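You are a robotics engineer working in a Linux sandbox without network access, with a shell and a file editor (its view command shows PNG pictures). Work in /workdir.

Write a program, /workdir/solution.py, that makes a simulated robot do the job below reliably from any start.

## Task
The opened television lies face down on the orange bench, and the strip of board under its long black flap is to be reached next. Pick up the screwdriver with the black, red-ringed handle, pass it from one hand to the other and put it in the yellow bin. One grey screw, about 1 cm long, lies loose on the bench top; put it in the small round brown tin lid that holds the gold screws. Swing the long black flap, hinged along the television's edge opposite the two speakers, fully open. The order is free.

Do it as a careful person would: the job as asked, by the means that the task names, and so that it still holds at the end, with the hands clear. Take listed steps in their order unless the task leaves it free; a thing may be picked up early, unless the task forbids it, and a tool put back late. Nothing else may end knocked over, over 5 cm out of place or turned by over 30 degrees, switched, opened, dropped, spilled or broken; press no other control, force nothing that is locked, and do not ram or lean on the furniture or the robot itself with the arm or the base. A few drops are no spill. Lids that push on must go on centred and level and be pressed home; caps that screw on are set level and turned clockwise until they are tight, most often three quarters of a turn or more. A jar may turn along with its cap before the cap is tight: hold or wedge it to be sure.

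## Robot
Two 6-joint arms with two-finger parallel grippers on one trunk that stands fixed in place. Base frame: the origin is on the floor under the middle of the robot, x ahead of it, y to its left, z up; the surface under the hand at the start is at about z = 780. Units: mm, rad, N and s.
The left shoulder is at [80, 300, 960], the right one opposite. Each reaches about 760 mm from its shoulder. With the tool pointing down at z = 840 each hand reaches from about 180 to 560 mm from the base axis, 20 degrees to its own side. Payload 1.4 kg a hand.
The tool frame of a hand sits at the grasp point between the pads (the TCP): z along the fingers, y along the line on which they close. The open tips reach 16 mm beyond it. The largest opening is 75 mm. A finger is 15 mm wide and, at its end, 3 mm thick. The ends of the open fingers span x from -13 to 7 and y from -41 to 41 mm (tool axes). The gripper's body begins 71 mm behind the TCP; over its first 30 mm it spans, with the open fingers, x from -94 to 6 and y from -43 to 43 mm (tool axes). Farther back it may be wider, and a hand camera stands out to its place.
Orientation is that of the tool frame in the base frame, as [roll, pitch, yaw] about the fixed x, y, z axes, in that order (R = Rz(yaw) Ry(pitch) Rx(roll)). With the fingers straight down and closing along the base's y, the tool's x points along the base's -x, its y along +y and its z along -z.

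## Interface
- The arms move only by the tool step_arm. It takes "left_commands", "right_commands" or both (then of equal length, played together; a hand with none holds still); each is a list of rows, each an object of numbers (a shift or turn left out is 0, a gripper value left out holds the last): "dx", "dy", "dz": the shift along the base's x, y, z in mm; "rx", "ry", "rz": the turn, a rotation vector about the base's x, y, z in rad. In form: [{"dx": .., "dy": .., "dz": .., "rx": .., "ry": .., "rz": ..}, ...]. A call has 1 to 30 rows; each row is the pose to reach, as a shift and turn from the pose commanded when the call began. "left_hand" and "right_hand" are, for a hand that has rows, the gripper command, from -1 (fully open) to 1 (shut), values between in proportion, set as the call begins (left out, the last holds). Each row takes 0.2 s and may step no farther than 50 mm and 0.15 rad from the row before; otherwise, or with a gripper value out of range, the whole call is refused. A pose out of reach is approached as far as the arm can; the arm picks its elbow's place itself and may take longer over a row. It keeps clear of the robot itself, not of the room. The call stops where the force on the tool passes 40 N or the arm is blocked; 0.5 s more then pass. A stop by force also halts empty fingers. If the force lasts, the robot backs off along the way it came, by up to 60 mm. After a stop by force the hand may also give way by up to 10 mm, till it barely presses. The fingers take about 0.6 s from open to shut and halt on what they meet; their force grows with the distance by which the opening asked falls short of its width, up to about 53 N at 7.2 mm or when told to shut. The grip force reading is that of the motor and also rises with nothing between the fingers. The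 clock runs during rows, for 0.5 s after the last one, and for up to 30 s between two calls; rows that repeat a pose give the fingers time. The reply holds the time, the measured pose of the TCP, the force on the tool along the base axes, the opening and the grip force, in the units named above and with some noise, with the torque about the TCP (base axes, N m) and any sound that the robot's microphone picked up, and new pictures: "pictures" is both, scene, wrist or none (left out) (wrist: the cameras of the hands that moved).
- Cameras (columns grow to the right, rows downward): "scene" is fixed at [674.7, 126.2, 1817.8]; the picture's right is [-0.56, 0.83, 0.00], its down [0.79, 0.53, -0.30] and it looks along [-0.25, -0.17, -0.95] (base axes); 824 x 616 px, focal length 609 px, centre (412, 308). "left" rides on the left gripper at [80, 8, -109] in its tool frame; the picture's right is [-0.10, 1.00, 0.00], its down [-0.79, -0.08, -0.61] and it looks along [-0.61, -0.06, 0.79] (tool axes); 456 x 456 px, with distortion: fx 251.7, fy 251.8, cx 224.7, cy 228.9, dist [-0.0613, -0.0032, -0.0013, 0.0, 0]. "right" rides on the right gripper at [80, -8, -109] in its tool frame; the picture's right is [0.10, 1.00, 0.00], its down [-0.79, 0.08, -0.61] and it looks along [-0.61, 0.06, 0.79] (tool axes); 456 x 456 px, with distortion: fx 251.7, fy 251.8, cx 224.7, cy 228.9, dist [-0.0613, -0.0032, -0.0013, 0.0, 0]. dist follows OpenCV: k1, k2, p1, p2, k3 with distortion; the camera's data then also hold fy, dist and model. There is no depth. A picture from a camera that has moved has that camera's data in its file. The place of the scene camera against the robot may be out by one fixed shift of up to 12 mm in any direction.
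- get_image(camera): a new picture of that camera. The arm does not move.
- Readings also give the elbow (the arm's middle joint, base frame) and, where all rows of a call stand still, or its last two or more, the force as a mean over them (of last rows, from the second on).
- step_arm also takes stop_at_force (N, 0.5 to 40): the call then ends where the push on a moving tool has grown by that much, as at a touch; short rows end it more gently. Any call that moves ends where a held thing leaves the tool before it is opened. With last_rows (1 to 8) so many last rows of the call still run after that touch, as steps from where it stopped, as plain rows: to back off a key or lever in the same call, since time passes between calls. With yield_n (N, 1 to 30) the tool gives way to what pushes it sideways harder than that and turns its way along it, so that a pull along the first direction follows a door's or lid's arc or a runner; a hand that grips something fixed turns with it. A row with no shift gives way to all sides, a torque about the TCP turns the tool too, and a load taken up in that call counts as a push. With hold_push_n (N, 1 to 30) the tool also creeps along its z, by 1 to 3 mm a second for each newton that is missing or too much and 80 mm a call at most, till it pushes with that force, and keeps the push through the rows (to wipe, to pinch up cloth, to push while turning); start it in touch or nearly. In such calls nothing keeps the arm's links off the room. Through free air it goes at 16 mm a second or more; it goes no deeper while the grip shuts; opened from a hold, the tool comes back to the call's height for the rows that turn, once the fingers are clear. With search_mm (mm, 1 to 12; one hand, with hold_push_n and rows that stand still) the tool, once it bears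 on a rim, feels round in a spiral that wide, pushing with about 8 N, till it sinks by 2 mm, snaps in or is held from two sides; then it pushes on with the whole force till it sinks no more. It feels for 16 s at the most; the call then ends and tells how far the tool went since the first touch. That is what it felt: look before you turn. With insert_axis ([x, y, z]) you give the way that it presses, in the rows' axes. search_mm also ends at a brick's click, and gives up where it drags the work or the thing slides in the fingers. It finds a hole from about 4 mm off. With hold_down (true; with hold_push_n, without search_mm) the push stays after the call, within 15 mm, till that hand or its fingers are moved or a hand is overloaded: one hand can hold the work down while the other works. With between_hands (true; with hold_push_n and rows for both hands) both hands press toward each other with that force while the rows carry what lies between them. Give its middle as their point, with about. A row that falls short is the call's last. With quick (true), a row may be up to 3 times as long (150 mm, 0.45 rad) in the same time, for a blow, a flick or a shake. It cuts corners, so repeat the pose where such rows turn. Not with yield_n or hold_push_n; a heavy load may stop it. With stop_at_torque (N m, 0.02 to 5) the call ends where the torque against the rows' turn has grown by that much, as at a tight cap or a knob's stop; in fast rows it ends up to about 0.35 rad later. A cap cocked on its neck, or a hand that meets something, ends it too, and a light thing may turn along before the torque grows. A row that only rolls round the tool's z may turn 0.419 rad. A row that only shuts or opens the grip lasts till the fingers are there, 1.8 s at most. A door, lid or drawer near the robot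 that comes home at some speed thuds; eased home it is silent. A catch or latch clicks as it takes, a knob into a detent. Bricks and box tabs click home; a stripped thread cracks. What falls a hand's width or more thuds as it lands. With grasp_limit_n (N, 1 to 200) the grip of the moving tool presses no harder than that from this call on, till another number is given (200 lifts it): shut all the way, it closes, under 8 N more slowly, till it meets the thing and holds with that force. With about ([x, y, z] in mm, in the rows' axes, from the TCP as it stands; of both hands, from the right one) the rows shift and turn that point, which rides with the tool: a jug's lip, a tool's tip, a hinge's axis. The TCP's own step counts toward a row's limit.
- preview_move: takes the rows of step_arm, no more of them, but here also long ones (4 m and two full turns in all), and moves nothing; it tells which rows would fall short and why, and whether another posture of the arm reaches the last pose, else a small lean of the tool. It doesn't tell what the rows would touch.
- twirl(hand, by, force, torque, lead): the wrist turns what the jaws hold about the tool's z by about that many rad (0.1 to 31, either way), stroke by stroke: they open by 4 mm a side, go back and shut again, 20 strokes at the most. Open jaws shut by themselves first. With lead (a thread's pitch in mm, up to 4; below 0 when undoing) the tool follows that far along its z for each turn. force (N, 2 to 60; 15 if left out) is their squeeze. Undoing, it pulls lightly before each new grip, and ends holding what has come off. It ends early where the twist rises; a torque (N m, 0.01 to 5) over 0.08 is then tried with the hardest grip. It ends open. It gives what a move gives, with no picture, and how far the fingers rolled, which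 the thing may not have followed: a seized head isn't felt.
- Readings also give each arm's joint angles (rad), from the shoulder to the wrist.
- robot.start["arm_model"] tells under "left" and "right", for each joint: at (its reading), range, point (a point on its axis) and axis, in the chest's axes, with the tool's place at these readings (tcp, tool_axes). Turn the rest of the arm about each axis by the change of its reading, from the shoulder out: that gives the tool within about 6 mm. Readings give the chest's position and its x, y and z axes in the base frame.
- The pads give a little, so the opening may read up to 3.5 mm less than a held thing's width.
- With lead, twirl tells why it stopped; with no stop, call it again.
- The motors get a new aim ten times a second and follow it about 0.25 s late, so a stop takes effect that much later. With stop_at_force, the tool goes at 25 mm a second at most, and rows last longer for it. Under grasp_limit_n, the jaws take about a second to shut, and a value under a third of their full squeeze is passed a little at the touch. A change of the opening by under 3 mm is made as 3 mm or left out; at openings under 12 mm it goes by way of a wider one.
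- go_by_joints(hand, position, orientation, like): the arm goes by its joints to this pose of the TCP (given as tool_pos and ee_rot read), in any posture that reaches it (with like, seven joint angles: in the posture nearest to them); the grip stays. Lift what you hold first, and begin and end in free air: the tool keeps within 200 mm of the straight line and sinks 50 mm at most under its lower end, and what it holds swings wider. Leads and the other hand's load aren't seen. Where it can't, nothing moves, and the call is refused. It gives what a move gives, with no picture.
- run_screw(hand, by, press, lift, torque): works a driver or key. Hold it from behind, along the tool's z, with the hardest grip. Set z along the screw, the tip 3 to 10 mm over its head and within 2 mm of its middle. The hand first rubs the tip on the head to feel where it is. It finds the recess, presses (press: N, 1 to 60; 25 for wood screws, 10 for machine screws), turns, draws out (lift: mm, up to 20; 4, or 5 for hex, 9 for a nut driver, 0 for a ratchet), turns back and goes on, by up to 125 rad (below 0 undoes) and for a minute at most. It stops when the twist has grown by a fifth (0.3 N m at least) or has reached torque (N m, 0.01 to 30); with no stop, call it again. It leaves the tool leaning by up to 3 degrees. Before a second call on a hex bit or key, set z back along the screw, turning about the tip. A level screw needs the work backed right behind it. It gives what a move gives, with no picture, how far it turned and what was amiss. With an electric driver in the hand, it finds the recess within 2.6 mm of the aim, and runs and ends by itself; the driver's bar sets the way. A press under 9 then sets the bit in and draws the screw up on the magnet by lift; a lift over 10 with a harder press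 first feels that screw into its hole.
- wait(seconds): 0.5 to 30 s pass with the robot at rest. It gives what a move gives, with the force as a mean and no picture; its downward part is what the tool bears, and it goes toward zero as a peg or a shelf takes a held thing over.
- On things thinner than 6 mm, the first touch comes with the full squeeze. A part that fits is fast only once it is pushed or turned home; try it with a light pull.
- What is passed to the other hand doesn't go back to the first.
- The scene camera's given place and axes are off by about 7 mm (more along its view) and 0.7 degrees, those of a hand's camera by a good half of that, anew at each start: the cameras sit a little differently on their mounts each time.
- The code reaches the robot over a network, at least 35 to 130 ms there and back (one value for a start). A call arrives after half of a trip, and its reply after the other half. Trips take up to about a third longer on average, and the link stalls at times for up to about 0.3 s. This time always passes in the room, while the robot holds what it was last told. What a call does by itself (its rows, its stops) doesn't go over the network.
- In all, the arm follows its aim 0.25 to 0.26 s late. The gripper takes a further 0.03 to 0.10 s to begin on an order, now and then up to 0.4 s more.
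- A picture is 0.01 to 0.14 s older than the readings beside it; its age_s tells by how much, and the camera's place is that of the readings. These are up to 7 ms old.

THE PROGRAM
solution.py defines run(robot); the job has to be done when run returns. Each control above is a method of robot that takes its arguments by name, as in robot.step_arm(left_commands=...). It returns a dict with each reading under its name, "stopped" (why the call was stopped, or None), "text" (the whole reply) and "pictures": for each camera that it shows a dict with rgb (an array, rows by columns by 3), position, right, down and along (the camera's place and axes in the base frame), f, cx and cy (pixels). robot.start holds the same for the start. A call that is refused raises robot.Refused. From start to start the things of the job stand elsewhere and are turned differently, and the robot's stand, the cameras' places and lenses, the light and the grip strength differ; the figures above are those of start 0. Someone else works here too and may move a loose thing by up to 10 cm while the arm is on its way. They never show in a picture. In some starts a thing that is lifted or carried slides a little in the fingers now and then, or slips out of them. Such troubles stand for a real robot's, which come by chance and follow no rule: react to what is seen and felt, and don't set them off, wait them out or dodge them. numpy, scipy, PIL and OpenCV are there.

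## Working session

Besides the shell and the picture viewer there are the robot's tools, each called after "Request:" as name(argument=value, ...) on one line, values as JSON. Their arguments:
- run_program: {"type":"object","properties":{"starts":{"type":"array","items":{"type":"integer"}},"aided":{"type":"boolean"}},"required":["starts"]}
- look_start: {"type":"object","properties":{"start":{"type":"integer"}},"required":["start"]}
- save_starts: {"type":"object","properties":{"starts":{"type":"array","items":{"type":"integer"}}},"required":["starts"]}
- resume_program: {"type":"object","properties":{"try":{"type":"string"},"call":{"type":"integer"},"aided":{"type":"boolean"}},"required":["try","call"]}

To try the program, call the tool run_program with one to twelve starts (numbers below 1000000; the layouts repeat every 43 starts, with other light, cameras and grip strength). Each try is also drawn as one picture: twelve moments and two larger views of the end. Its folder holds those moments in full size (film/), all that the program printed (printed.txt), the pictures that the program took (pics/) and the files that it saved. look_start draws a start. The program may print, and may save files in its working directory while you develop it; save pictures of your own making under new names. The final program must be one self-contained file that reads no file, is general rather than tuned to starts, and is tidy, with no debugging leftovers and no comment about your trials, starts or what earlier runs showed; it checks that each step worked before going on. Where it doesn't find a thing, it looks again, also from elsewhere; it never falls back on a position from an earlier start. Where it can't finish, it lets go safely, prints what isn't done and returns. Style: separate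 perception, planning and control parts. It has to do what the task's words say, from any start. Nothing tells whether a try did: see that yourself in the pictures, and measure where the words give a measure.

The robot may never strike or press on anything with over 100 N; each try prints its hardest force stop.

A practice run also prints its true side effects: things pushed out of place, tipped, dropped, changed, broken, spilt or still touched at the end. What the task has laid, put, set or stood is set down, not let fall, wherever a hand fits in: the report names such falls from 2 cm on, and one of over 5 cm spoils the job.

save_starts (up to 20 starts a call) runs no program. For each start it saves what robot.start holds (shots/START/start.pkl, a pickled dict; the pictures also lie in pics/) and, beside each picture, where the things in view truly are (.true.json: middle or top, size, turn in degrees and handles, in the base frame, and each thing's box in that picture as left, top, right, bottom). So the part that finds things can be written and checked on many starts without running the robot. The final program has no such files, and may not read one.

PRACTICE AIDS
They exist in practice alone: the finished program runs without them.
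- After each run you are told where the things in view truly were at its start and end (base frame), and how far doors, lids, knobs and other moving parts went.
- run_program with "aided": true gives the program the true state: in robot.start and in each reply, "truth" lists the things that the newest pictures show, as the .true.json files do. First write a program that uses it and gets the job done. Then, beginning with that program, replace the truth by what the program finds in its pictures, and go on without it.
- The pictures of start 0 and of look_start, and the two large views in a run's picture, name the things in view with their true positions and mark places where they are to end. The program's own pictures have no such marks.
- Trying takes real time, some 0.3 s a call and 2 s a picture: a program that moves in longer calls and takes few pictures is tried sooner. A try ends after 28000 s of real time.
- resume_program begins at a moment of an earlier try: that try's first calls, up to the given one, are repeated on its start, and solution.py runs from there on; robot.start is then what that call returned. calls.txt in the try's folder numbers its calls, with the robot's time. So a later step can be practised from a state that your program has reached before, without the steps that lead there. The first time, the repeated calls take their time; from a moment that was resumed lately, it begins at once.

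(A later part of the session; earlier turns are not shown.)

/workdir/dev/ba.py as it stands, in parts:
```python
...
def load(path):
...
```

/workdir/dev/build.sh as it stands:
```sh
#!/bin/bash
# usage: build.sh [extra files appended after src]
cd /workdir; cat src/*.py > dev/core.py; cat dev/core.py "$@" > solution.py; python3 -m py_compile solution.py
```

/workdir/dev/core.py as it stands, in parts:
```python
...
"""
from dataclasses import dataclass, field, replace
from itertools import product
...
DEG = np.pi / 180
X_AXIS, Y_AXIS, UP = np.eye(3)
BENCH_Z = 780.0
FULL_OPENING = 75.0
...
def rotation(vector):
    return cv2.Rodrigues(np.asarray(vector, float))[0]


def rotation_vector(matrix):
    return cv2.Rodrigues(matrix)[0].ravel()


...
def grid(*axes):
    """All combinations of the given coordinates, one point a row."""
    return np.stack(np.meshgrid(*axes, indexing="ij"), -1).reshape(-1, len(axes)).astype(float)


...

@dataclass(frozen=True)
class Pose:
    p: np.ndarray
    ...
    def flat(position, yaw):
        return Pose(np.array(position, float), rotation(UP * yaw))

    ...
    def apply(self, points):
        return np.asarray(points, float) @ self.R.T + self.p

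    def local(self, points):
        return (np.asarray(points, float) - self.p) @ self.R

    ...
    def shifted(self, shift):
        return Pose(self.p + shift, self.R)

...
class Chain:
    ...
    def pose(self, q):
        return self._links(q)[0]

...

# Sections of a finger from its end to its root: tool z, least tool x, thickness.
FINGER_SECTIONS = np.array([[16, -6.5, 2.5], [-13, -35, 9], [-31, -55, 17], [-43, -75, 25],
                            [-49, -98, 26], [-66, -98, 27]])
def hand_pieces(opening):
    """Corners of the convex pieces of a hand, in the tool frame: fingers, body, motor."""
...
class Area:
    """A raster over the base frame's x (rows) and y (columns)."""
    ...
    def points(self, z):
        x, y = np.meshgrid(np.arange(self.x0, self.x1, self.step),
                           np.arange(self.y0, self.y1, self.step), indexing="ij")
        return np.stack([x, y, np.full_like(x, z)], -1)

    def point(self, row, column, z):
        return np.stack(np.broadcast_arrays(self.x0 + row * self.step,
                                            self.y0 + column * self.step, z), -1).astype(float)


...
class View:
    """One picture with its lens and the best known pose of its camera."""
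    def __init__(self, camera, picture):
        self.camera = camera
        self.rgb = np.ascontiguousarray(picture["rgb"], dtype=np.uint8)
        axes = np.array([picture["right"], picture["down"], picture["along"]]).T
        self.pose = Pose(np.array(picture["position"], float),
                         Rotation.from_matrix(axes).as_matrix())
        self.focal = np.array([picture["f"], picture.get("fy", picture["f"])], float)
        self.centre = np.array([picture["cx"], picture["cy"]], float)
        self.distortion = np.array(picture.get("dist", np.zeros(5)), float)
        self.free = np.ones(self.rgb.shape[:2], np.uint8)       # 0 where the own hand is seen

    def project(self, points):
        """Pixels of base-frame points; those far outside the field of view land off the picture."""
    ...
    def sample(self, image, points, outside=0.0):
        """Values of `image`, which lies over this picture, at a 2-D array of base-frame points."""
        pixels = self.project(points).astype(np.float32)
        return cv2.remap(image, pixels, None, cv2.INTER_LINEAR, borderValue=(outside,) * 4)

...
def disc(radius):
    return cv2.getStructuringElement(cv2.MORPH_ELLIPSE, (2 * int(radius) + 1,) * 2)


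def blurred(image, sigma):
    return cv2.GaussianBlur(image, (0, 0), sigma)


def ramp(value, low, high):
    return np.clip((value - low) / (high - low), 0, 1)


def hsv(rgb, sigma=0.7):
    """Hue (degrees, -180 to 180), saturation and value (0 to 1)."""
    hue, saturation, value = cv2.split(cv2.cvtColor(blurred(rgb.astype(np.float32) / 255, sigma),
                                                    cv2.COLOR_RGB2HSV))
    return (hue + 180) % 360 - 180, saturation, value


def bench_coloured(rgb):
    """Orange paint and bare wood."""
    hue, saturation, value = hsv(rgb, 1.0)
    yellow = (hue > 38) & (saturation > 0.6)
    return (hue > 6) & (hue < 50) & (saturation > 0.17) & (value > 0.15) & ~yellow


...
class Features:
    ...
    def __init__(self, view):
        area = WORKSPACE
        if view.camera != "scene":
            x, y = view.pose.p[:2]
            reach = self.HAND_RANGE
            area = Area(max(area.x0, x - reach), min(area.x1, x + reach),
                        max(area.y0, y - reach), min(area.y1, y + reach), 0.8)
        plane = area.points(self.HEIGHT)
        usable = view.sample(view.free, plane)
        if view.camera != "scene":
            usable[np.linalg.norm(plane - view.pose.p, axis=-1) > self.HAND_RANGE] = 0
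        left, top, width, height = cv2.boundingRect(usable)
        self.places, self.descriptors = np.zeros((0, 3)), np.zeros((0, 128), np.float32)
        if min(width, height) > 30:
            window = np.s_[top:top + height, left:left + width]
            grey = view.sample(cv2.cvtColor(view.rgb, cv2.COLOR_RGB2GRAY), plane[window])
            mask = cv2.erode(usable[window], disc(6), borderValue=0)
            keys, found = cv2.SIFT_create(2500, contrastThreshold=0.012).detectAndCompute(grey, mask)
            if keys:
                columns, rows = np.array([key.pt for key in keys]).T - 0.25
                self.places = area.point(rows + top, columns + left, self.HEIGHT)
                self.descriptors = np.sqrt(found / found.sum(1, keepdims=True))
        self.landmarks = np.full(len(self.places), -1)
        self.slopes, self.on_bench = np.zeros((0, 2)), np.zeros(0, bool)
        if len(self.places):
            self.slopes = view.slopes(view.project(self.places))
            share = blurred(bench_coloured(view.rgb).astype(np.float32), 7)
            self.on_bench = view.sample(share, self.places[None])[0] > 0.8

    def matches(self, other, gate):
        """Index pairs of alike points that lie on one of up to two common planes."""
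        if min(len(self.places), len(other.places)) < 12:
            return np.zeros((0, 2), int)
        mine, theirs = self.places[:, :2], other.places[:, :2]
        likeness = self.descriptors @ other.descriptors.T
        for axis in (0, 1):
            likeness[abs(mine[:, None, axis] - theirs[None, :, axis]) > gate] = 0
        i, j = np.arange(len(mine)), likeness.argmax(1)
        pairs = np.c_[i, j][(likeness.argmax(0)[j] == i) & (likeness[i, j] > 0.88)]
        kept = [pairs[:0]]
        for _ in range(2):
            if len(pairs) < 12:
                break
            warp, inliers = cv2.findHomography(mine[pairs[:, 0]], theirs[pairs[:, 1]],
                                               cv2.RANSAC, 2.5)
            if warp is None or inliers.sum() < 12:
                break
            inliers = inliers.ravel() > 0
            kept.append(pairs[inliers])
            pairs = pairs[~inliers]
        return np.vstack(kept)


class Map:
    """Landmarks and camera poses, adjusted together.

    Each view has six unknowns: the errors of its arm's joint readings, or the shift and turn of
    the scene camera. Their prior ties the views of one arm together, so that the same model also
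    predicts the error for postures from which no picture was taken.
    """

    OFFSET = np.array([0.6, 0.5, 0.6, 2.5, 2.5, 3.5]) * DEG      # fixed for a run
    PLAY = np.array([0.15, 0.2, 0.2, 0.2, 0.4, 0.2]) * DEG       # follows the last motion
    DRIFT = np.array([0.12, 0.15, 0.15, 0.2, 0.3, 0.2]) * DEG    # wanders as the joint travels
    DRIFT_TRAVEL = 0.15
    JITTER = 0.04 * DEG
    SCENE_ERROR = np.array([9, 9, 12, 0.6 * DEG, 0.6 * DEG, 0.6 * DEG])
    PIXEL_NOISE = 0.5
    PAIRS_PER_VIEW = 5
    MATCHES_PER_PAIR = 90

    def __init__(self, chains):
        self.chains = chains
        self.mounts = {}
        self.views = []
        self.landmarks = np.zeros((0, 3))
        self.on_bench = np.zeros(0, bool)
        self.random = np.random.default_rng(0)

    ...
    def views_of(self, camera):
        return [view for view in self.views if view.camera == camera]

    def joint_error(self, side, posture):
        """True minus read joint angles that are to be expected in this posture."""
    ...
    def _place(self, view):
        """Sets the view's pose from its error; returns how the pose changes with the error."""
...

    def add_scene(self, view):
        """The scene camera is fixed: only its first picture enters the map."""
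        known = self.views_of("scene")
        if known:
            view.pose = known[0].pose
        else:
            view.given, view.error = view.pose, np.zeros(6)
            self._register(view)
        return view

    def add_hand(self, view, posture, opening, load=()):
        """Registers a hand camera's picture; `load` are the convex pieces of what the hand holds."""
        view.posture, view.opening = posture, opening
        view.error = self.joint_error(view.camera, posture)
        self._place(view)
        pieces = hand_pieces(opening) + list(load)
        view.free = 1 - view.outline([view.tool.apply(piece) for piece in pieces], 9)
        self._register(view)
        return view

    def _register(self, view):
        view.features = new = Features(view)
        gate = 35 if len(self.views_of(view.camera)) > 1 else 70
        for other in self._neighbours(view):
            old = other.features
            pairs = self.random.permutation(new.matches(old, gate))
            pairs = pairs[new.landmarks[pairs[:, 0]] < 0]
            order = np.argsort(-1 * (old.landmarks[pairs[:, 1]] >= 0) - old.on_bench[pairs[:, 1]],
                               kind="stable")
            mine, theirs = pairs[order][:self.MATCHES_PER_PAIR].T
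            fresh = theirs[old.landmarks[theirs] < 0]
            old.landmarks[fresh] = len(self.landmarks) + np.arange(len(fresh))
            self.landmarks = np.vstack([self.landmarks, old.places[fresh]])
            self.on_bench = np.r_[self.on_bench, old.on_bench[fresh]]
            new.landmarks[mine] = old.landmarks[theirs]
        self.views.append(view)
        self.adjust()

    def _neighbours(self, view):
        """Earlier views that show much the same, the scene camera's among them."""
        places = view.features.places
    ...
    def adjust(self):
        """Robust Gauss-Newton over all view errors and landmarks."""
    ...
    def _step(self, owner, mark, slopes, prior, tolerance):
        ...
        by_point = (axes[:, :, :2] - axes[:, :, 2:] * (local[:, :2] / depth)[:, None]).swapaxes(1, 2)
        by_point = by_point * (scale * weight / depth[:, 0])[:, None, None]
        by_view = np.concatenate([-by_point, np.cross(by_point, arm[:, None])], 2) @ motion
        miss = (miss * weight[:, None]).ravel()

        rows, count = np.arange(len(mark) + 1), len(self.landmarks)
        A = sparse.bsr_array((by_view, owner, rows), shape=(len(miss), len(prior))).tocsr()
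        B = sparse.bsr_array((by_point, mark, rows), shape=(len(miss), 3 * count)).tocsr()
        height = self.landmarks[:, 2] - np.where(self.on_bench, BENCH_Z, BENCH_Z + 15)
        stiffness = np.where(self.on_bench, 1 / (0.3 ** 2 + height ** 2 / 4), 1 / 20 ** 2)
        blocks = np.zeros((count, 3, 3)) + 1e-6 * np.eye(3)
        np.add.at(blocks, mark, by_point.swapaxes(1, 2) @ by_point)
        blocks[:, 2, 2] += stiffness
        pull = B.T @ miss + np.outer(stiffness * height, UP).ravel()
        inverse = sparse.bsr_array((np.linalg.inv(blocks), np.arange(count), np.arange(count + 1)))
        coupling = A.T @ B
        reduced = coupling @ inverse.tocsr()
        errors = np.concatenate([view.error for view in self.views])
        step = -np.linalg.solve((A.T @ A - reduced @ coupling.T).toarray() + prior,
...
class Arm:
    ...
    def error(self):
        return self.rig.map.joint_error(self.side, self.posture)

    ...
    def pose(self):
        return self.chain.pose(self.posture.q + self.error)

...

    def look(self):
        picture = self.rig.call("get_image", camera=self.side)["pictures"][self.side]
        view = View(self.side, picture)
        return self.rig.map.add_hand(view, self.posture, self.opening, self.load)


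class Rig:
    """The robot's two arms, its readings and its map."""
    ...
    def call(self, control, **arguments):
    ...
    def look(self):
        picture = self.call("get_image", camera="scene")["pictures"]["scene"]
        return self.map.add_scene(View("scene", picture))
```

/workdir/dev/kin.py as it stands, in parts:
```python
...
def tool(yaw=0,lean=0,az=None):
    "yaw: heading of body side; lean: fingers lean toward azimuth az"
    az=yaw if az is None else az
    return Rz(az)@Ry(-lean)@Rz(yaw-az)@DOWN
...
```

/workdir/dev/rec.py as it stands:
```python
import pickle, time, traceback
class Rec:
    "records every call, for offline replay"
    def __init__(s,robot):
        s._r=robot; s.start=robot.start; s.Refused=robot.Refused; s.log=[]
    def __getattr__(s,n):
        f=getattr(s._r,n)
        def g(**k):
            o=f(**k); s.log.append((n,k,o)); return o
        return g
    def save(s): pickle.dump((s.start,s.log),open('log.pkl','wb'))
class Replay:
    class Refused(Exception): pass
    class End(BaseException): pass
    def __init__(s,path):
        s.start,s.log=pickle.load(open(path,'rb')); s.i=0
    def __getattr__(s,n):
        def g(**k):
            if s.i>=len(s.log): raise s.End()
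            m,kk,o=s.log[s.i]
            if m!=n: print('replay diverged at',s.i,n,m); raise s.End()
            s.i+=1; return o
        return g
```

View /workdir/v/m.png

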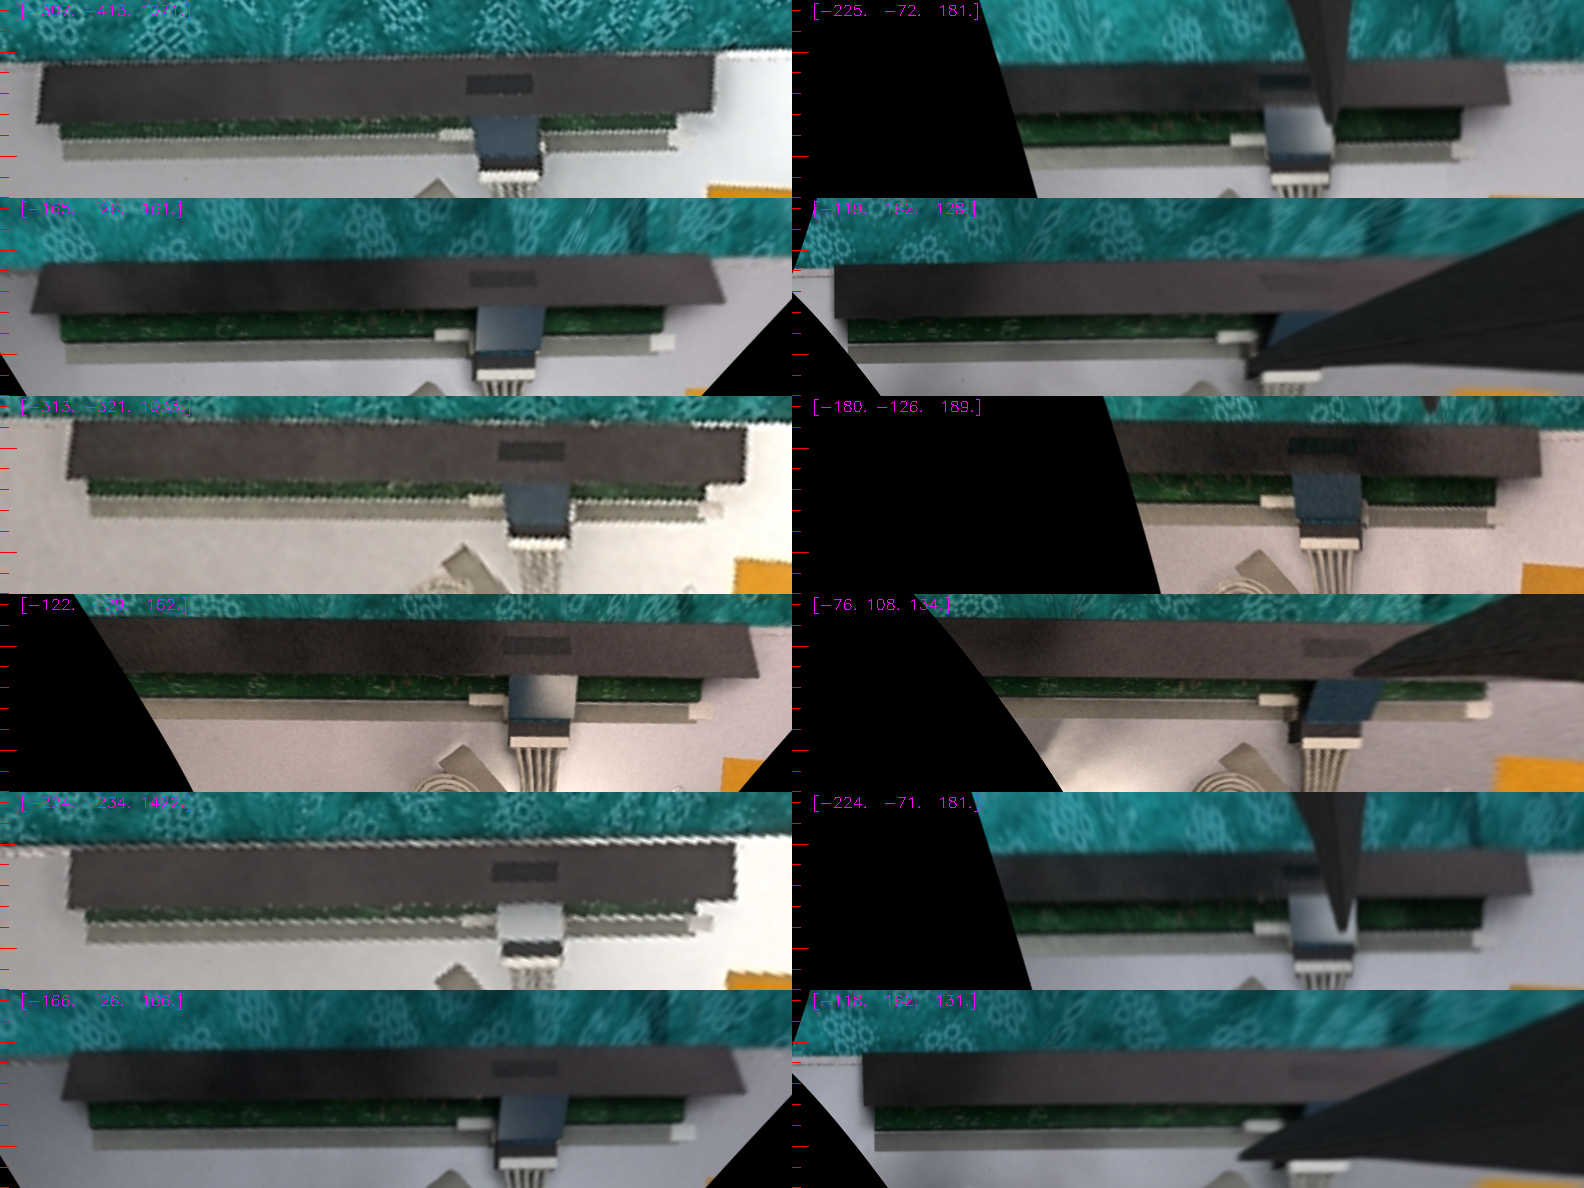

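```bash
cd /workdir && cat > dev/d2.py <<'E'
import sys,pickle,json; sys.path.insert(0,'/workdir/dev')
from core import *
np.set_printoptions(precision=2,suppress=True,linewidth=170)
for t in json.load(open('shots/0/pics/000_scene.true.json')) if 0 else []: pass
import glob
f=glob.glob('shots/0/**/*scene*.true.json',recursive=True)[0]; J=json.load(open(f))
J=J if isinstance(J,list) else J.get('things',J)
P=Pose.flat([604,316,0],5*DEG)
seen=set()
for s in (0,12,25,26):
  J=json.load(open(glob.glob(f'shots/{s}/**/*scene*.true.json',recursive=True)[0])); J=J if isinstance(J,list) else J.get('things',J)
  pv=[t for t in J if 'pivot' in t][0]['pivot']; P=Pose.flat([pv[0],pv[1],0],5*DEG)
  for t in J:
    if t['name'] not in seen and 'size' in t: seen.add(t['name']); print(t['name'],P.local(t['centre']).round(),t['size'],t['yaw'],t['foot_top_z'])
# colour stats in wrist views and scenes at truth positions
for s in (1,3,7,8,15,16,25):
    M,T=pickle.load(open(f'dev/map{s}.pkl','rb'))
    for v in (M.views[0],M.views[3],M.views[6]):
        h,sa,va=hsv(v.rgb); o=(h>10)&(h<30)&(sa>.45); o&=va>np.percentile(va[o],50)*.8
        y=(h>38)&(h<70)&(sa>.6)
        w=(h>26)&(h<50)&(sa<.55)&(sa>.2)
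        c=(h>160)|(h<-150); c&=sa>.5
        f=lambda m: np.array([np.median(h[m]),np.median(sa[m]),np.median(va[m])]) if m.sum()>50 else None
        print(s,v.camera,'or',f(o),'ye',f(y),np.percentile(sa[y],5).round(2) if y.any() else 0,'wood',f(w),'cloth',f(c))
E
python3 dev/d2.py
```

```text
black cross-head screwdriver [-236. -210.  807.] [129.0, 19.0, 19.0] -150.0 [795.0, 818.0]
salvage bin [-216. -609.  817.] [124.0, 176.0, 75.0] 153.0 [780.0, 855.0]
spare screw [-186. -357.  784.] [6.0, 6.0, 8.0] -144.0 [780.0, 788.0]
tin lid [-275. -436.  784.] [50.0, 50.0, 9.0] -66.0 [780.0, 789.0]
key lead plug [-217.   42.  808.] [5.0, 20.0, 11.0] 169.0 [806.0, 811.0]
backlight lead plug [-196.   42.  808.] [5.0, 12.0, 11.0] 170.0 [806.0, 811.0]
main board [-198.  -46.  812.] [25.0, 160.0, 174.0] 170.0 [800.0, 825.0]
board screw [-148.    2.  805.] [6.0, 6.0, 8.0] -85.0 [800.0, 809.0]
speaker lead plug [-255.   41.  808.] [5.0, 13.0, 11.0] 170.0 [806.0, 811.0]
opened television [-165.    1.  801.] [545.0, 336.0, 34.0] -85.0 [783.0, 819.0]
television bezel [-172.    1.  789.] [550.0, 356.0, 16.0] -85.0 [780.0, 798.0]
1 scene or [19.21  0.68  0.8 ] ye [42.12  0.69  0.57] 0.64 wood [30.83  0.4   0.5 ] cloth [178.37   0.75   0.45]
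1 right or [16.04  0.52  0.52] ye [41.69  0.77  0.47] 0.7 wood [29.86  0.39  0.62] cloth [-178.01    0.7     0.62]
1 right or [19.65  0.69  0.91] ye [41.2   0.77  0.43] 0.68 wood [30.43  0.4   0.55] cloth [-178.13    0.71    0.52]
3 scene or [16.45  0.49  0.43] ye [41.33  0.7   0.5 ] 0.66 wood [29.71  0.39  0.43] cloth [178.33   0.74   0.42]
3 right or [18.25  0.69  0.75] ye [42.14  0.8   0.37] 0.72 wood [29.56  0.39  0.43] cloth [-178.07    0.73    0.46]
3 right or [18.32  0.69  0.74] ye [42.73  0.74  0.46] 0.68 wood [31.16  0.39  0.48] cloth [-178.01    0.74    0.44]
7 scene or [19.5   0.69  0.82] ye [43.3   0.66  0.53] 0.61 wood [31.89  0.35  0.46] cloth [-178.61    0.77    0.46]
7 right or [17.74  0.7   0.7 ] ye [39.13  0.81  0.4 ] 0.72 wood [28.29  0.44  0.47] cloth [178.65   0.71   0.46]
7 right or [17.87  0.72  0.75] ye [39.53  0.96  0.74] 0.71 wood [29.57  0.43  0.48] cloth [178.42   0.73   0.41]
8 scene or [20.48  0.66  0.89] ye [44.65  0.67  0.6 ] 0.63 wood [31.15  0.36  0.5 ] cloth [-176.09    0.76    0.54]
8 right or [19.82  0.67  0.84] ye [41.7   0.79  0.43] 0.7 wood [31.36  0.36  0.48] cloth [-177.32    0.74    0.53]
8 right or [20.05  0.66  0.89] ye [39.2   0.81  0.53] 0.68 wood [33.41  0.34  0.55] cloth [-177.3     0.74    0.55]
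15 scene or [15.85  0.49  0.39] ye [40.27  0.65  0.49] 0.61 wood [29.52  0.39  0.52] cloth [-176.82    0.76    0.44]
15 right or [17.64  0.71  0.67] ye None 0 wood [28.2   0.44  0.49] cloth [-177.72    0.73    0.43]
15 right or [17.8   0.71  0.82] ye [38.78  0.91  0.83] 0.86 wood [29.22  0.43  0.5 ] cloth [-177.69    0.73    0.46]
16 scene or [20.44  0.61  1.  ] ye [43.04  0.72  0.62] 0.61 wood [30.37  0.34  0.66] cloth [-173.24    0.77    0.65]
16 right or [19.17  0.63  0.99] ye [44.19  0.73  0.61] 0.66 wood [28.94  0.34  0.6 ] cloth [-172.54    0.75    0.66]
16 right or [18.96  0.64  0.92] ye [44.55  0.7   0.59] 0.63 wood [30.67  0.32  0.63] cloth [-172.29    0.74    0.62]
25 scene or [19.58  0.68  0.93] ye [40.68  0.68  0.63] 0.63 wood [32.01  0.34  0.53] cloth [177.19   0.72   0.48]
25 right or [18.56  0.72  0.94] ye [39.95  0.75  0.56] 0.67 wood [28.34  0.44  0.57] cloth [178.15   0.69   0.5 ]
25 right or [19.32  0.7   1.  ] ye [40.72  0.77  0.65] 0.68 wood [28.76  0.47  0.45] cloth [177.98   0.7    0.52]
```

```bash
cd /workdir && cat > dev/d2.py <<'E'
import sys,pickle,json,glob; sys.path.insert(0,'/workdir/dev')
from core import *
np.set_printoptions(precision=2,suppress=True,linewidth=170)
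for s in range(30):
    st=pickle.load(open(f'shots/{s}/start.pkl','rb'))
    J=json.load(open(glob.glob(f'shots/{s}/**/*scene*.true.json',recursive=True)[0])); J=J if isinstance(J,list) else J.get('things',J)
    pv=[t for t in J if 'pivot' in t][0]['pivot']
    v=View('scene',st['pictures']['scene'])
    h,sa,va=hsv(v.rgb)
    A=Area(180,520,-600,-40,2.)
    P=A.points(780)
    o=v.sample(((h>10)&(h<27)&(sa>.56)).astype(np.float32),P).mean(1)
    w=v.sample(((h>24)&(h<45)&(sa>.15)&(sa<.55)).astype(np.float32),P).mean(1)
    d=lambda a:ndimage.gaussian_filter1d(a,3,order=1)
    print(s,180+2*np.array([d(o).argmax(),d(w).argmax(),d(w).argmin()])-(pv[0]-654),end=' | ' if s%5<4 else '\n')
E
python3 dev/d2.py
```

```text
0 [420. 346. 420.] | 1 [442. 370. 440.] | 2 [428. 356. 428.] | 3 [448. 378. 448.] | 4 [412. 336. 410.]
5 [420. 348. 420.] | 6 [422. 348. 422.] | 7 [430. 356. 430.] | 8 [438. 368. 438.] | 9 [412. 340. 412.]
10 [414. 344. 416.] | 11 [430. 358. 430.] | 12 [432. 358. 432.] | 13 [422. 350. 422.] | 14 [412. 342. 412.]
15 [428. 354. 428.] | 16 [444. 372. 444.] | 17 [424. 350. 424.] | 18 [422. 350. 420.] | 19 [404. 328. 402.]
20 [444. 370. 444.] | 21 [444. 372. 444.] | 22 [438. 368. 438.] | 23 [430. 358. 430.] | 24 [420. 346. 418.]
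25 [420. 348. 420.] | 26 [430. 358. 430.] | 27 [426. 348. 426.] | 28 [434. 362. 434.] | 29 [438. 368. 438.]
```

```bash
cd /workdir && python3 - <<'E'
import re
s=open('src/b_camera.py').read()
old=s[s.index('def bench_coloured(rgb):'):s.index('@dataclass(frozen=True)\nclass Posture')]
new='''def band(value, low, high, soft):
    return ramp(value, low - soft, low + soft) * ramp(-value, -high - soft, -high + soft)


class Colours:
    """For each pixel of a picture, how alike it is (0 to 1) to the colours of the scene."""

    def __init__(self, rgb):
        self.hue, self.saturation, self.value = hsv(rgb)

    @property
    def orange(self):
        return band(self.hue, 9, 28, 2) * ramp(self.saturation, 0.5, 0.6)

    @property
    def wood(self):
        return band(self.hue, 15, 50, 3) * band(self.saturation, 0.17, 0.57, 0.03)

    @property
    def yellow(self):
        return band(self.hue, 32, 65, 3) * ramp(self.saturation, 0.52, 0.62)

    @property
    def red(self):
        return band(self.hue, -18, 7, 4) * ramp(self.saturation, 0.3, 0.6) * ramp(self.value, 0.1, 0.25)


class Outline:
    """Measures how well the outline of a convex body lies on an edge in a picture."""

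    SAMPLES = 96

    def __init__(self, view, likeness, free, width):
        self.view, self.width = view, width
        self.image = blurred(np.dstack([likeness, free]).astype(np.float32), 0.7 * width)

    def steps(self, corners):
        """Along the outline: the rise of the likeness on the way in, and whether that is seen."""
        hull = cv2.convexHull(self.view.project(corners).astype(np.float32))[:, 0]
        sides = np.roll(hull, -1, 0) - hull
        lengths = np.linalg.norm(sides, axis=1) + 1e-6
        ends = np.cumsum(lengths)
        stations = (np.arange(self.SAMPLES) + 0.5) / self.SAMPLES * ends[-1]
        k = np.searchsorted(ends, stations)
        along = sides[k] / lengths[k, None]
        points = hull[k] + along * (stations - ends[k] + lengths[k])[:, None]
        inward = along[:, ::-1] * [-self.width, self.width]
        inside, outside = cv2.remap(self.image, np.float32([points + inward, points - inward]), None,
                                    cv2.INTER_LINEAR)
        return inside[:, 0] - outside[:, 0], ramp(np.minimum(inside[:, 1], outside[:, 1]), 0.6, 1)

    def contrast(self, corners):
        rise, seen = self.steps(corners)
        return float(np.mean(rise * seen))


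def climb(score, start, stride):
    """The arguments at the peak of `score` next to `start`, and the peak's height."""
    simplex = np.vstack([start, start + stride * np.eye(len(start))])
    best = optimize.minimize(lambda x: -score(x), start, method="Nelder-Mead",
                             options=dict(initial_simplex=simplex, xatol=stride / 25, fatol=1))
    return best.x, -best.fun


def measure_mount(views, mount):
    """The camera's pose in the tool frame, from the open fingers' dark ends in its pictures."""
    lens = copy(views[0])
    darkness = -np.log(np.max([view.rgb.max(2) for view in views], 0) + 20.0)
    pieces = hand_pieces(FULL_OPENING)
    tips = pieces[0], pieces[len(FINGER_SECTIONS) - 1]

    def changed(change):
        return Pose(mount.p + change[:3], mount.R @ rotation(UP * change[3] / 40))

    def score(change):
        lens.pose = changed(change)
        return sum(map(outline.contrast, tips)) - 1e-4 * change @ change

    change = np.zeros(4)
    for width in (6, 3, 1.5):
        outline = Outline(lens, darkness, np.ones_like(darkness), width)
        change, _ = climb(score, change, width / 2)
    return changed(change)


'''
s=s.replace(old,new)
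s=s.replace('''        self.free = np.ones(self.rgb.shape[:2], np.uint8)       # 0 where the own hand is seen
''','''        self.free = np.ones(self.rgb.shape[:2], np.uint8)       # 0 where the own hand is seen
        self.colours = Colours(self.rgb)
''')
open('src/b_camera.py','w').write(s)
s=open('src/a_geometry.py').read()
s=s.replace('from dataclasses import','from copy import copy\nfrom dataclasses import')
open('src/a_geometry.py','w').write(s)
E
dev/build.sh; cat > dev/d2.py <<'E'
import sys,pickle,json,glob; sys.path.insert(0,'/workdir/dev')
from core import *
import core
np.set_printoptions(precision=2,suppress=True,linewidth=170)
D=[]
for s in (1,3,7,8,9,15,16,25):
    M,T=pickle.load(open(f'dev/map{s}.pkl','rb'))
    for side in('left','right'): D.append((M.views_of(side)[:6],M.mounts[side]))
ms=[measure_mount(*d) for d in D]
d=np.array([np.r_[m.p-d[1].p,rotation_vector(d[1].R.T@m.R)[2]/DEG] for m,d in zip(ms,D)]); print(d.T,d.mean(0),d.std(0))
# fit the shape jointly
O=[]
for (V,_),m in zip(D,ms):
    l=copy(V[0]); dk=-np.log(np.max([v.rgb.max(2) for v in V],0)+20.); O.append((l,Outline(l,dk,np.ones_like(dk),1.2)))
def tips(p):
    return [np.vstack([grid([p[0],6.5],s*(37.5+np.array([0,p[1]])),[16]),grid([p[2],p[4]],s*(37.5+np.array([0,p[3]])),[-13])]) for s in(-1,1)]
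p=np.array([-6.5,2.5,-35,9,6.5]); ch=np.zeros((len(D),3))
for it in range(4):
    def sc(k,p,c):
        l,o=O[k]; l.pose=ms[k].shifted(c); return sum(map(o.contrast,tips(p)))
    p,v=climb(lambda p:sum(sc(k,p,ch[k]) for k in range(len(D))),p,1.5); print(p,v)
    for k in range(len(D)): ch[k],_=climb(lambda c:sc(k,p,c),ch[k],.5)
print((d[:,:3]+ch).mean(0))
ims=[]
for k in (1,2,5,6,9,12):
    l,o=O[k]; l.pose=ms[k].shifted(ch[k])
    mx=np.max([w.rgb for w in D[k][0]],0)
    x0,y0=130,175;kk=4
    im=cv2.resize(np.clip(mx[y0:y0+70,x0:x0+200]*1.2,0,255).astype(np.uint8),None,fx=kk,fy=kk,interpolation=cv2.INTER_CUBIC)
    for q in tips(p):
        h=cv2.convexHull(((l.project(q)-[x0,y0]+.5)*kk-.5).astype(np.int32)); cv2.polylines(im,[h],True,(0,255,0),1)
    ims.append(im)
cv2.imwrite('v/m.png',np.vstack([np.hstack(ims[i:i+2]) for i in range(0,6,2)])[...,::-1])
E
python3 dev/d2.py
```

```text
[[-1.01 -2.34  4.53  4.29  1.52 -4.    0.4   3.29 10.2   0.05 -1.8  -1.27  6.14 -5.43 -3.04 -0.47]
 [ 0.5  -0.53  5.85  3.6   0.66  1.4   3.18 -3.88 -1.37 -2.85 -3.66  3.03  0.58 -0.68  0.91  1.7 ]
 [ 3.13  5.3  -3.56  7.88  7.55  8.77  7.98  6.48 -1.26  8.13  0.81  8.89 -0.62  9.71  4.89  4.52]
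 [-0.06  0.63 -0.25  0.71 -0.58  0.6  -0.42 -0.06 -0.14 -0.72 -0.53 -0.35 -0.62  0.69 -0.53 -0.41]] [ 0.69  0.53  4.91 -0.13] [3.97 2.6  3.97 0.49]
[ -9.39   2.55 -29.45   9.69   5.29] 14.241360515356064
[ -7.86   2.44 -29.03   9.5    5.27] 14.859388887882233
[ -7.52   2.4  -28.06   9.47   5.07] 15.289795517921448
[ -6.23   2.36 -28.03   9.18   5.18] 15.559247016906738
[0.95 0.51 1.77]
```

View /workdir/v/m.png

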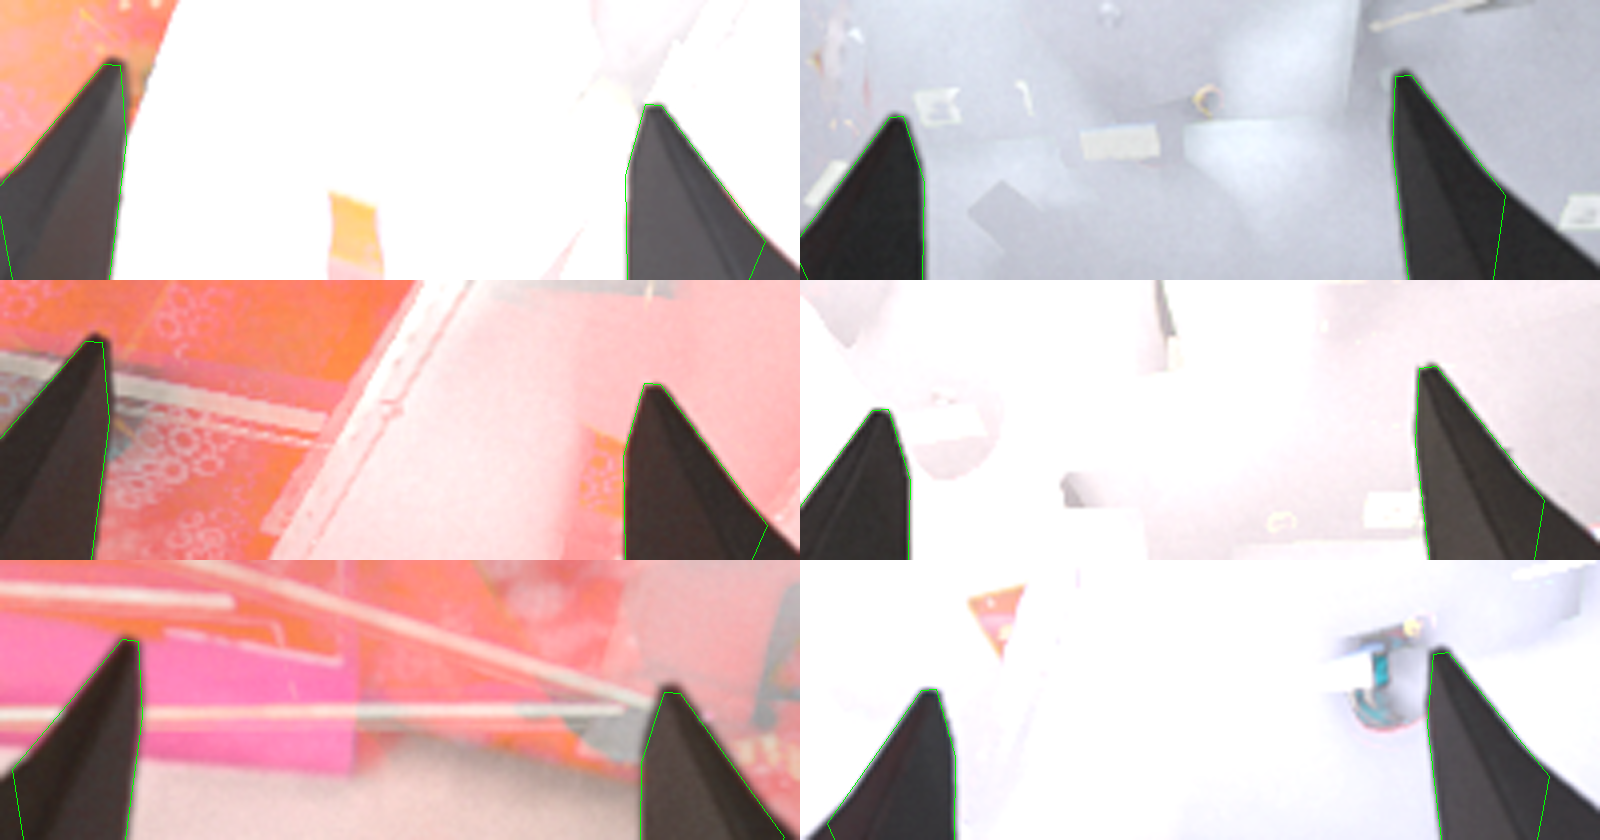

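```bash
cd /workdir && sed -i 's|    darkness = -np.log(np.max(\[view.rgb.max(2) for view in views\], 0) + 20.0)|    darkness = np.max([view.rgb.max(2) for view in views], 0) / -100|' src/b_camera.py && dev/build.sh && sed -i 's|dk=-np.log(np.max(\[v.rgb.max(2) for v in V\],0)+20.)|dk=np.max([v.rgb.max(2) for v in V],0)/-100|; s|for it in range(4)|for it in range(14)|; s|p=np.array(\[-6.5,2.5,-35,9,6.5\])|p=np.array([-5,2.5,-27,9,5.5])|' dev/d2.py && python3 dev/d2.py
```

```text
[[-0.94 -2.22  4.66  4.28  1.6  -3.9   0.5   3.34 10.03 -0.04 -1.64 -1.17  6.18 -5.39 -3.11 -0.35]
 [ 0.53 -0.69  5.87  3.6   0.87  1.41  3.2  -3.86 -1.34 -2.93 -3.59  3.16  0.59 -0.69  0.88  1.53]
 [ 2.    3.83 -5.04  6.7   5.9   7.6   7.04  4.64 -1.33  6.74 -0.47  7.81 -1.64  8.86  4.64  3.12]
 [-0.03  0.55 -0.27  0.74 -0.16  0.68 -0.5  -0.07 -0.03 -0.86 -0.3   0.05 -0.61  0.71 -0.53 -0.7 ]] [ 0.74  0.53  3.78 -0.08] [3.94 2.61 3.92 0.5 ]
[ -7.96   2.56 -29.7   10.11   4.7 ] 20.14628627896309
[ -7.58   2.52 -28.58   9.79   4.78] 21.354445695877075
[ -7.4    2.46 -27.87   9.66   4.8 ] 21.629629284143448
[ -6.53   2.59 -27.85   9.34   4.82] 21.749476492404938
[ -6.05   2.42 -27.89   9.38   4.87] 21.85474282503128
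[ -6.05   2.42 -27.89   9.38   4.87] 21.892440021038055
[ -6.05   2.42 -27.89   9.38   4.87] 21.897859573364258
[ -6.05   2.42 -27.89   9.38   4.87] 21.89907532930374
[ -6.05   2.42 -27.89   9.38   4.87] 21.89932495355606
[ -6.05   2.42 -27.89   9.38   4.87] 21.89932495355606
[ -6.05   2.42 -27.89   9.38   4.87] 21.89932495355606
[ -6.05   2.42 -27.89   9.38   4.87] 21.89932495355606
[ -6.05   2.42 -27.89   9.38   4.87] 21.89932495355606
[ -6.05   2.42 -27.89   9.38   4.87] 21.89932495355606
[0.97 0.51 1.02]
```

```bash
cd /workdir && python3 - <<'E'
s=open('src/b_camera.py').read()
def rep(a,b):
    global s
    assert s.count(a)==1,(a,s.count(a))
    s=s.replace(a,b)
rep('''    pieces = hand_pieces(FULL_OPENING)
    tips = pieces[0], pieces[len(FINGER_SECTIONS) - 1]
''','''    tips = [finger_piece(FINGER_END, side, FULL_OPENING) for side in (-1, 1)]
''')
rep('''        usable = view.sample(view.free, plane)
''','''        usable = view.sample(view.free & ~view.yellow_patches, plane)
''')
rep('''        self.colours = Colours(self.rgb)
''','''        self.colours = Colours(self.rgb)
        yellow = cv2.morphologyEx(np.uint8(self.colours.yellow > 0.5), cv2.MORPH_OPEN, disc(2))
        self.yellow_patches = cv2.dilate(yellow, disc(2))
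''')
rep('''            share = blurred(bench_coloured(view.rgb).astype(np.float32), 7)
''','''            share = blurred(view.colours.orange + view.colours.wood, 7)
''')
rep('''    def matches(self, other, gate):
        """Index pairs of alike points that lie on one of up to two common planes."""''','''    def matches(self, other, gate, front):
        """Index pairs of alike points, behind x = `front`, on one of up to two common planes."""''')
rep('''        i, j = np.arange(len(mine)), likeness.argmax(1)
''','''        likeness[:, theirs[:, 0] < front] = 0
        i, j = np.arange(len(mine)), likeness.argmax(1)
''')
rep('''new.matches(old, gate))''','''new.matches(old, gate, self.front + 8))''')
rep('''    OFFSET = np.array([0.6, 0.5, 0.6, 2.5, 2.5, 3.5]) * DEG ''','''    OFFSET = np.array([0.7, 0.6, 0.7, 2.5, 2.5, 3.5]) * DEG ''')
rep('''    SCENE_ERROR = np.array([9, 9, 12, 0.6 * DEG, 0.6 * DEG, 0.6 * DEG])''','''    SCENE_ERROR = np.array([10, 10, 14, 0.7 * DEG, 0.7 * DEG, 0.7 * DEG])''')
rep('''        height = self.landmarks[:, 2] - np.where(self.on_bench, BENCH_Z, BENCH_Z + 15)
        stiffness = np.where(self.on_bench, 1 / (0.3 ** 2 + height ** 2 / 4), 1 / 20 ** 2)
''','''        height = self.landmarks[:, 2] - np.where(self.on_bench, BENCH_Z, BENCH_Z + 15)
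        stiffness = np.where(self.on_bench, 1 / (0.3 ** 2 + height ** 2 / 4), 1 / 150 ** 2)
''')
old=s[s.index('    def add_scene(self, view):'):s.index('    def _register(self, view):')]
rep(old,'''    def add_scene(self, view):
        """The scene camera is fixed: only its first picture enters the map."""
        known = self.views_of("scene")
        if known:
            view.pose = known[0].pose
        else:
            view.given, view.error = view.pose, np.zeros(6)
            self._front = view.pose.local(bench_front(view))
            self._register(view)
        return view

    @property
    def front(self):
        """The x of the bench's front edge."""
        return self.views_of("scene")[0].pose.apply(self._front)[0]

    def add_hand(self, view, posture, pieces, register=True):
        """Places a hand camera's picture; `pieces` are the hand and its load, in the tool frame."""
        view.posture, view.pieces = posture, pieces
        view.error = self.joint_error(view.camera, posture)
        self._place(view)
        self._mask(view)
        if register:
            self._register(view)
        return view

    def _mask(self, view):
        margin = 2 if view.camera in self.calibrated else 15
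        view.free = 1 - view.outline([view.tool.apply(piece) for piece in view.pieces], margin)

    def calibrate(self, side):
        """Corrects a hand camera's mount from the pictures so far, all with the hand open."""
        self.mounts[side] = measure_mount(self.views_of(side), self.mounts[side])
        self.calibrated.add(side)
        self.adjust()
        for view in self.views_of(side):
            self._place(view)
            self._mask(view)

''')
rep('''        self.mounts = {}
''','''        self.mounts, self.calibrated = {}, set()
''')
rep('''@dataclass(frozen=True)
class Posture''','''def bench_front(view):
    """A point on the bench's front edge: a bare strip of wood lies before the orange paint."""
    area, strip_width = Area(200, 560, -600, -40, 2.0), 72
    share = view.sample(view.colours.orange, area.points(BENCH_Z)).mean(1)
    row = ndimage.gaussian_filter1d(share, 3, order=1).argmax()
    return area.point(row, 150, BENCH_Z) - strip_width * X_AXIS


@dataclass(frozen=True)
class Posture''')
open('src/b_camera.py','w').write(s)

s=open('src/a_geometry.py').read()
old=s[s.index('# Sections of a finger'):]
rep(old,'''# Sections of a finger from its end to its root: tool z, least and greatest tool x, thickness.
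FINGER_END = [[16, -6, 6.5, 2.4], [-13, -28, 4.9, 9.4]]
FINGER_SECTIONS = [[16, -6.5, 6.5, 2.5], [-13, -35, 5.5, 9.5], [-31, -55, 6.5, 17],
                   [-43, -75, 6.5, 25], [-49, -98, 6.5, 26], [-66, -98, 6.5, 27]]


def finger_piece(sections, side, opening):
    return np.vstack([grid([back, front], side * (opening / 2 + np.array([0, thickness])), [z])
                      for z, back, front, thickness in sections])


def hand_pieces(opening):
    """Corners of the convex pieces of a hand, in the tool frame: fingers, body, motor."""
    pieces = [finger_piece(pair, side, opening)
              for side in (-1, 1) for pair in zip(FINGER_SECTIONS, FINGER_SECTIONS[1:])]
    half_span = opening / 2 + 27
    return pieces + [grid([-98, 6], [-half_span, half_span], [-70, -58]),
                     grid([-96, 6], [-46, 46], [-88, -66]),
                     grid([-96, -14], [-30, 30], [-140, -88])]
''')
open('src/a_geometry.py','w').write(s)

s=open('src/e_control.py').read()
rep('''    def look(self):
        picture = self.rig.call("get_image", camera=self.side)["pictures"][self.side]
        view = View(self.side, picture)
        return self.rig.map.add_hand(view, self.posture, self.opening, self.load)
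''','''    def look(self, register=True):
        picture = self.rig.call("get_image", camera=self.side)["pictures"][self.side]
        pieces = hand_pieces(self.opening) + self.load
        return self.rig.map.add_hand(View(self.side, picture), self.posture, pieces, register)
''')
open('src/e_control.py','w').write(s)
E
dev/build.sh
cat > dev/cache.py <<'E'
import sys,glob,pickle,os; sys.path.insert(0,'/workdir/dev')
from core import *
from rec import Replay
np.set_printoptions(precision=2,suppress=True,linewidth=170)
def rebuild(d):
    "map from all pictures of a log, without the job's logic"
    r=Replay(d+'/log.pkl'); rig=Rig(r); T={}
    for n,k,o in [(0,0,r.start)]+r.log:
        for t in o.get('truth',[]):
            nm=t['name']
            if nm=='spare screw' and t['tilt']>10: nm='gold'
            T.setdefault(nm,t)
    while r.i<len(r.log):
        n,k,o=r.log[r.i]
        if n!='get_image': rig.call(n,**k)
        elif k['camera']=='scene': rig.look()
        else:
            getattr(rig,k['camera']).look()
            if len(rig.map.views_of(k['camera']))==4: rig.map.calibrate(k['camera'])
    return rig,T
if __name__=='__main__':
  for d in sorted(glob.glob('/workdir/runs/00[78]_*')):
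    rig,T=rebuild(d); M=rig.map
    if 'start1' in d[-6:]: T={'spare screw':{'centre':[426,-234,784]},'tin lid':{'centre':[621,-243,784]},'salvage bin':{'centre':[514,-390,817],'yaw':-22},'black cross-head screwdriver':{'centre':[487,-14,807]},'source board cover':{'pivot':[704,216,804]}}
    pickle.dump((rig.map,T),open(f'/workdir/dev/map{d.split("start")[1]}.pkl','wb'))
    print(d[-7:],len(M.landmarks),M.on_bench.sum(),[int((v.features.landmarks>=0).sum()) for v in M.views],round(M.front-T['source board cover']['pivot'][0]+654))
    print('   ',rig.left.error/DEG,rig.right.error/DEG,M.views[0].error[:3],M.views[0].error[3:]/DEG)
    P=Pose.flat(T['source board cover']['pivot'],5*DEG); L=P.local(M.landmarks); z=M.landmarks[:,2]
    cl=(L[:,0]>25)&(L[:,0]<120)&(abs(L[:,1])<250); c2=(L[:,1]<-305)&(L[:,1]>-360)&(L[:,0]>-120)&(L[:,0]<0); tv=(L[:,0]<-45)&(L[:,0]>-110)&(abs(L[:,1])<250)
    print('    z cloth far',np.percentile(z[cl],[25,50,75]),'cloth right',np.percentile(z[c2],[25,50,75]),'tv',np.percentile(z[tv],[10,25,50]))
E
time python3 dev/cache.py
```

```text
_start1 1241 349 [271, 232, 126, 203, 165, 330, 339, 349, 283, 77, 174, 268, 274, 188, 94] 371
    [ 0.28  0.04 -0.65 -0.31  2.91 -0.64] [ 0.18 -0.05 -0.73 -2.12 -2.84 -4.69] [ 5.35 11.96  8.67] [0.09 0.23 0.07]
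    z cloth far [779.52 780.67 783.63] cloth right [780.58 781.95 784.42] tv [798.07 798.6  800.73]
start15 1537 246 [358, 167, 145, 344, 343, 403, 440, 345, 255, 148, 377, 363, 254, 175, 143] 347
    [ 0.24  0.99 -0.88  3.29  0.29 -3.34] [ 0.95  0.35 -0.46  2.79  2.89  5.46] [ 6.86 -1.8  -8.17] [0.34 0.64 0.41]
    z cloth far [778.05 780.76 785.85] cloth right [780.02 782.21 786.45] tv [797.01 797.29 799.98]
start16 1710 567 [257, 220, 306, 371, 454, 390, 377, 287, 49, 202, 255, 414, 395, 198, 152] 365
    [ 0.43  0.45 -1.38 -1.77 -0.53 -2.96] [-0.84 -0.44 -0.1  -1.43 -0.52 -0.99] [ 3.7  -1.1   0.46] [-0.63  0.57 -1.12]
    z cloth far [778.82 780.56 783.26] cloth right [780.44 782.09 788.19] tv [796.57 797.97 800.59]
start25 1540 239 [318, 108, 240, 166, 309, 356, 352, 233, 29, 287, 254, 394, 454, 285, 186] 353
    [ 1.07  0.3  -0.38 -1.57 -0.59  0.51] [-1.45  0.59 -0.68  1.68 -0.61  1.8 ] [16.93  4.19 -5.83] [-0.21  0.29 -1.47]
    z cloth far [777.2  778.6  782.44] cloth right [778.93 780.97 787.37] tv [796.72 798.9  801.04]
_start3 1176 201 [239, 40, 135, 211, 177, 301, 279, 271, 58, 146, 240, 342, 314, 175, 136] 351
    [-1.69  0.61 -0.67  3.21 -3.64  1.99] [ 0.96 -0.13  0.16  1.02  1.85 -1.39] [-7.65 -5.03 -5.88] [0.46 0.79 0.49]
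    z cloth far [778.69 781.01 785.87] cloth right [779.25 780.64 782.8 ] tv [795.39 796.12 798.88]
_start7 1585 350 [448, 243, 212, 385, 254, 361, 406, 332, 60, 148, 302, 406, 367, 223, 166] 356
    [-0.64  1.26 -1.95  5.16  1.43 -0.46] [ 0.31  0.08 -0.23  0.57 -2.41  1.03] [ 12.22 -13.61  -6.64] [0.11 0.85 1.5 ]
    z cloth far [780.8  782.11 785.27] cloth right [779.56 781.48 783.91] tv [796.76 798.66 799.63]
_start8 1755 306 [309, 168, 189, 381, 391, 418, 463, 396, 227, 155, 337, 352, 357, 187, 195] 369
    [ 0.09  0.64 -1.55 -1.77 -0.84 -1.23] [ 0.31  0.31 -1.28 -1.63  1.63 -1.63] [ 15.61 -13.14  -1.34] [-0.41  0.58 -0.41]
    z cloth far [776.7  778.33 780.9 ] cloth right [779.87 781.3  787.55] tv [796.23 796.9  799.33]
_start9 1052 126 [332, 21, 39, 171, 170, 253, 162, 0, 0, 211, 169, 245, 368, 222, 172] 365
    [-1.22  0.45 -0.93  1.95 -0.69  1.39] [ 2.58 -0.52  0.03 -1.76  3.87  3.07] [11.   -0.6  -4.13] [ 0.44 -0.55  1.48]
    z cloth far [781.1  782.4  785.03] cloth right [781.36 782.94 785.54] tv [796.83 799.02 799.92]
real	0m50.975s
user	1m19.256s
sys	0m4.066s
```

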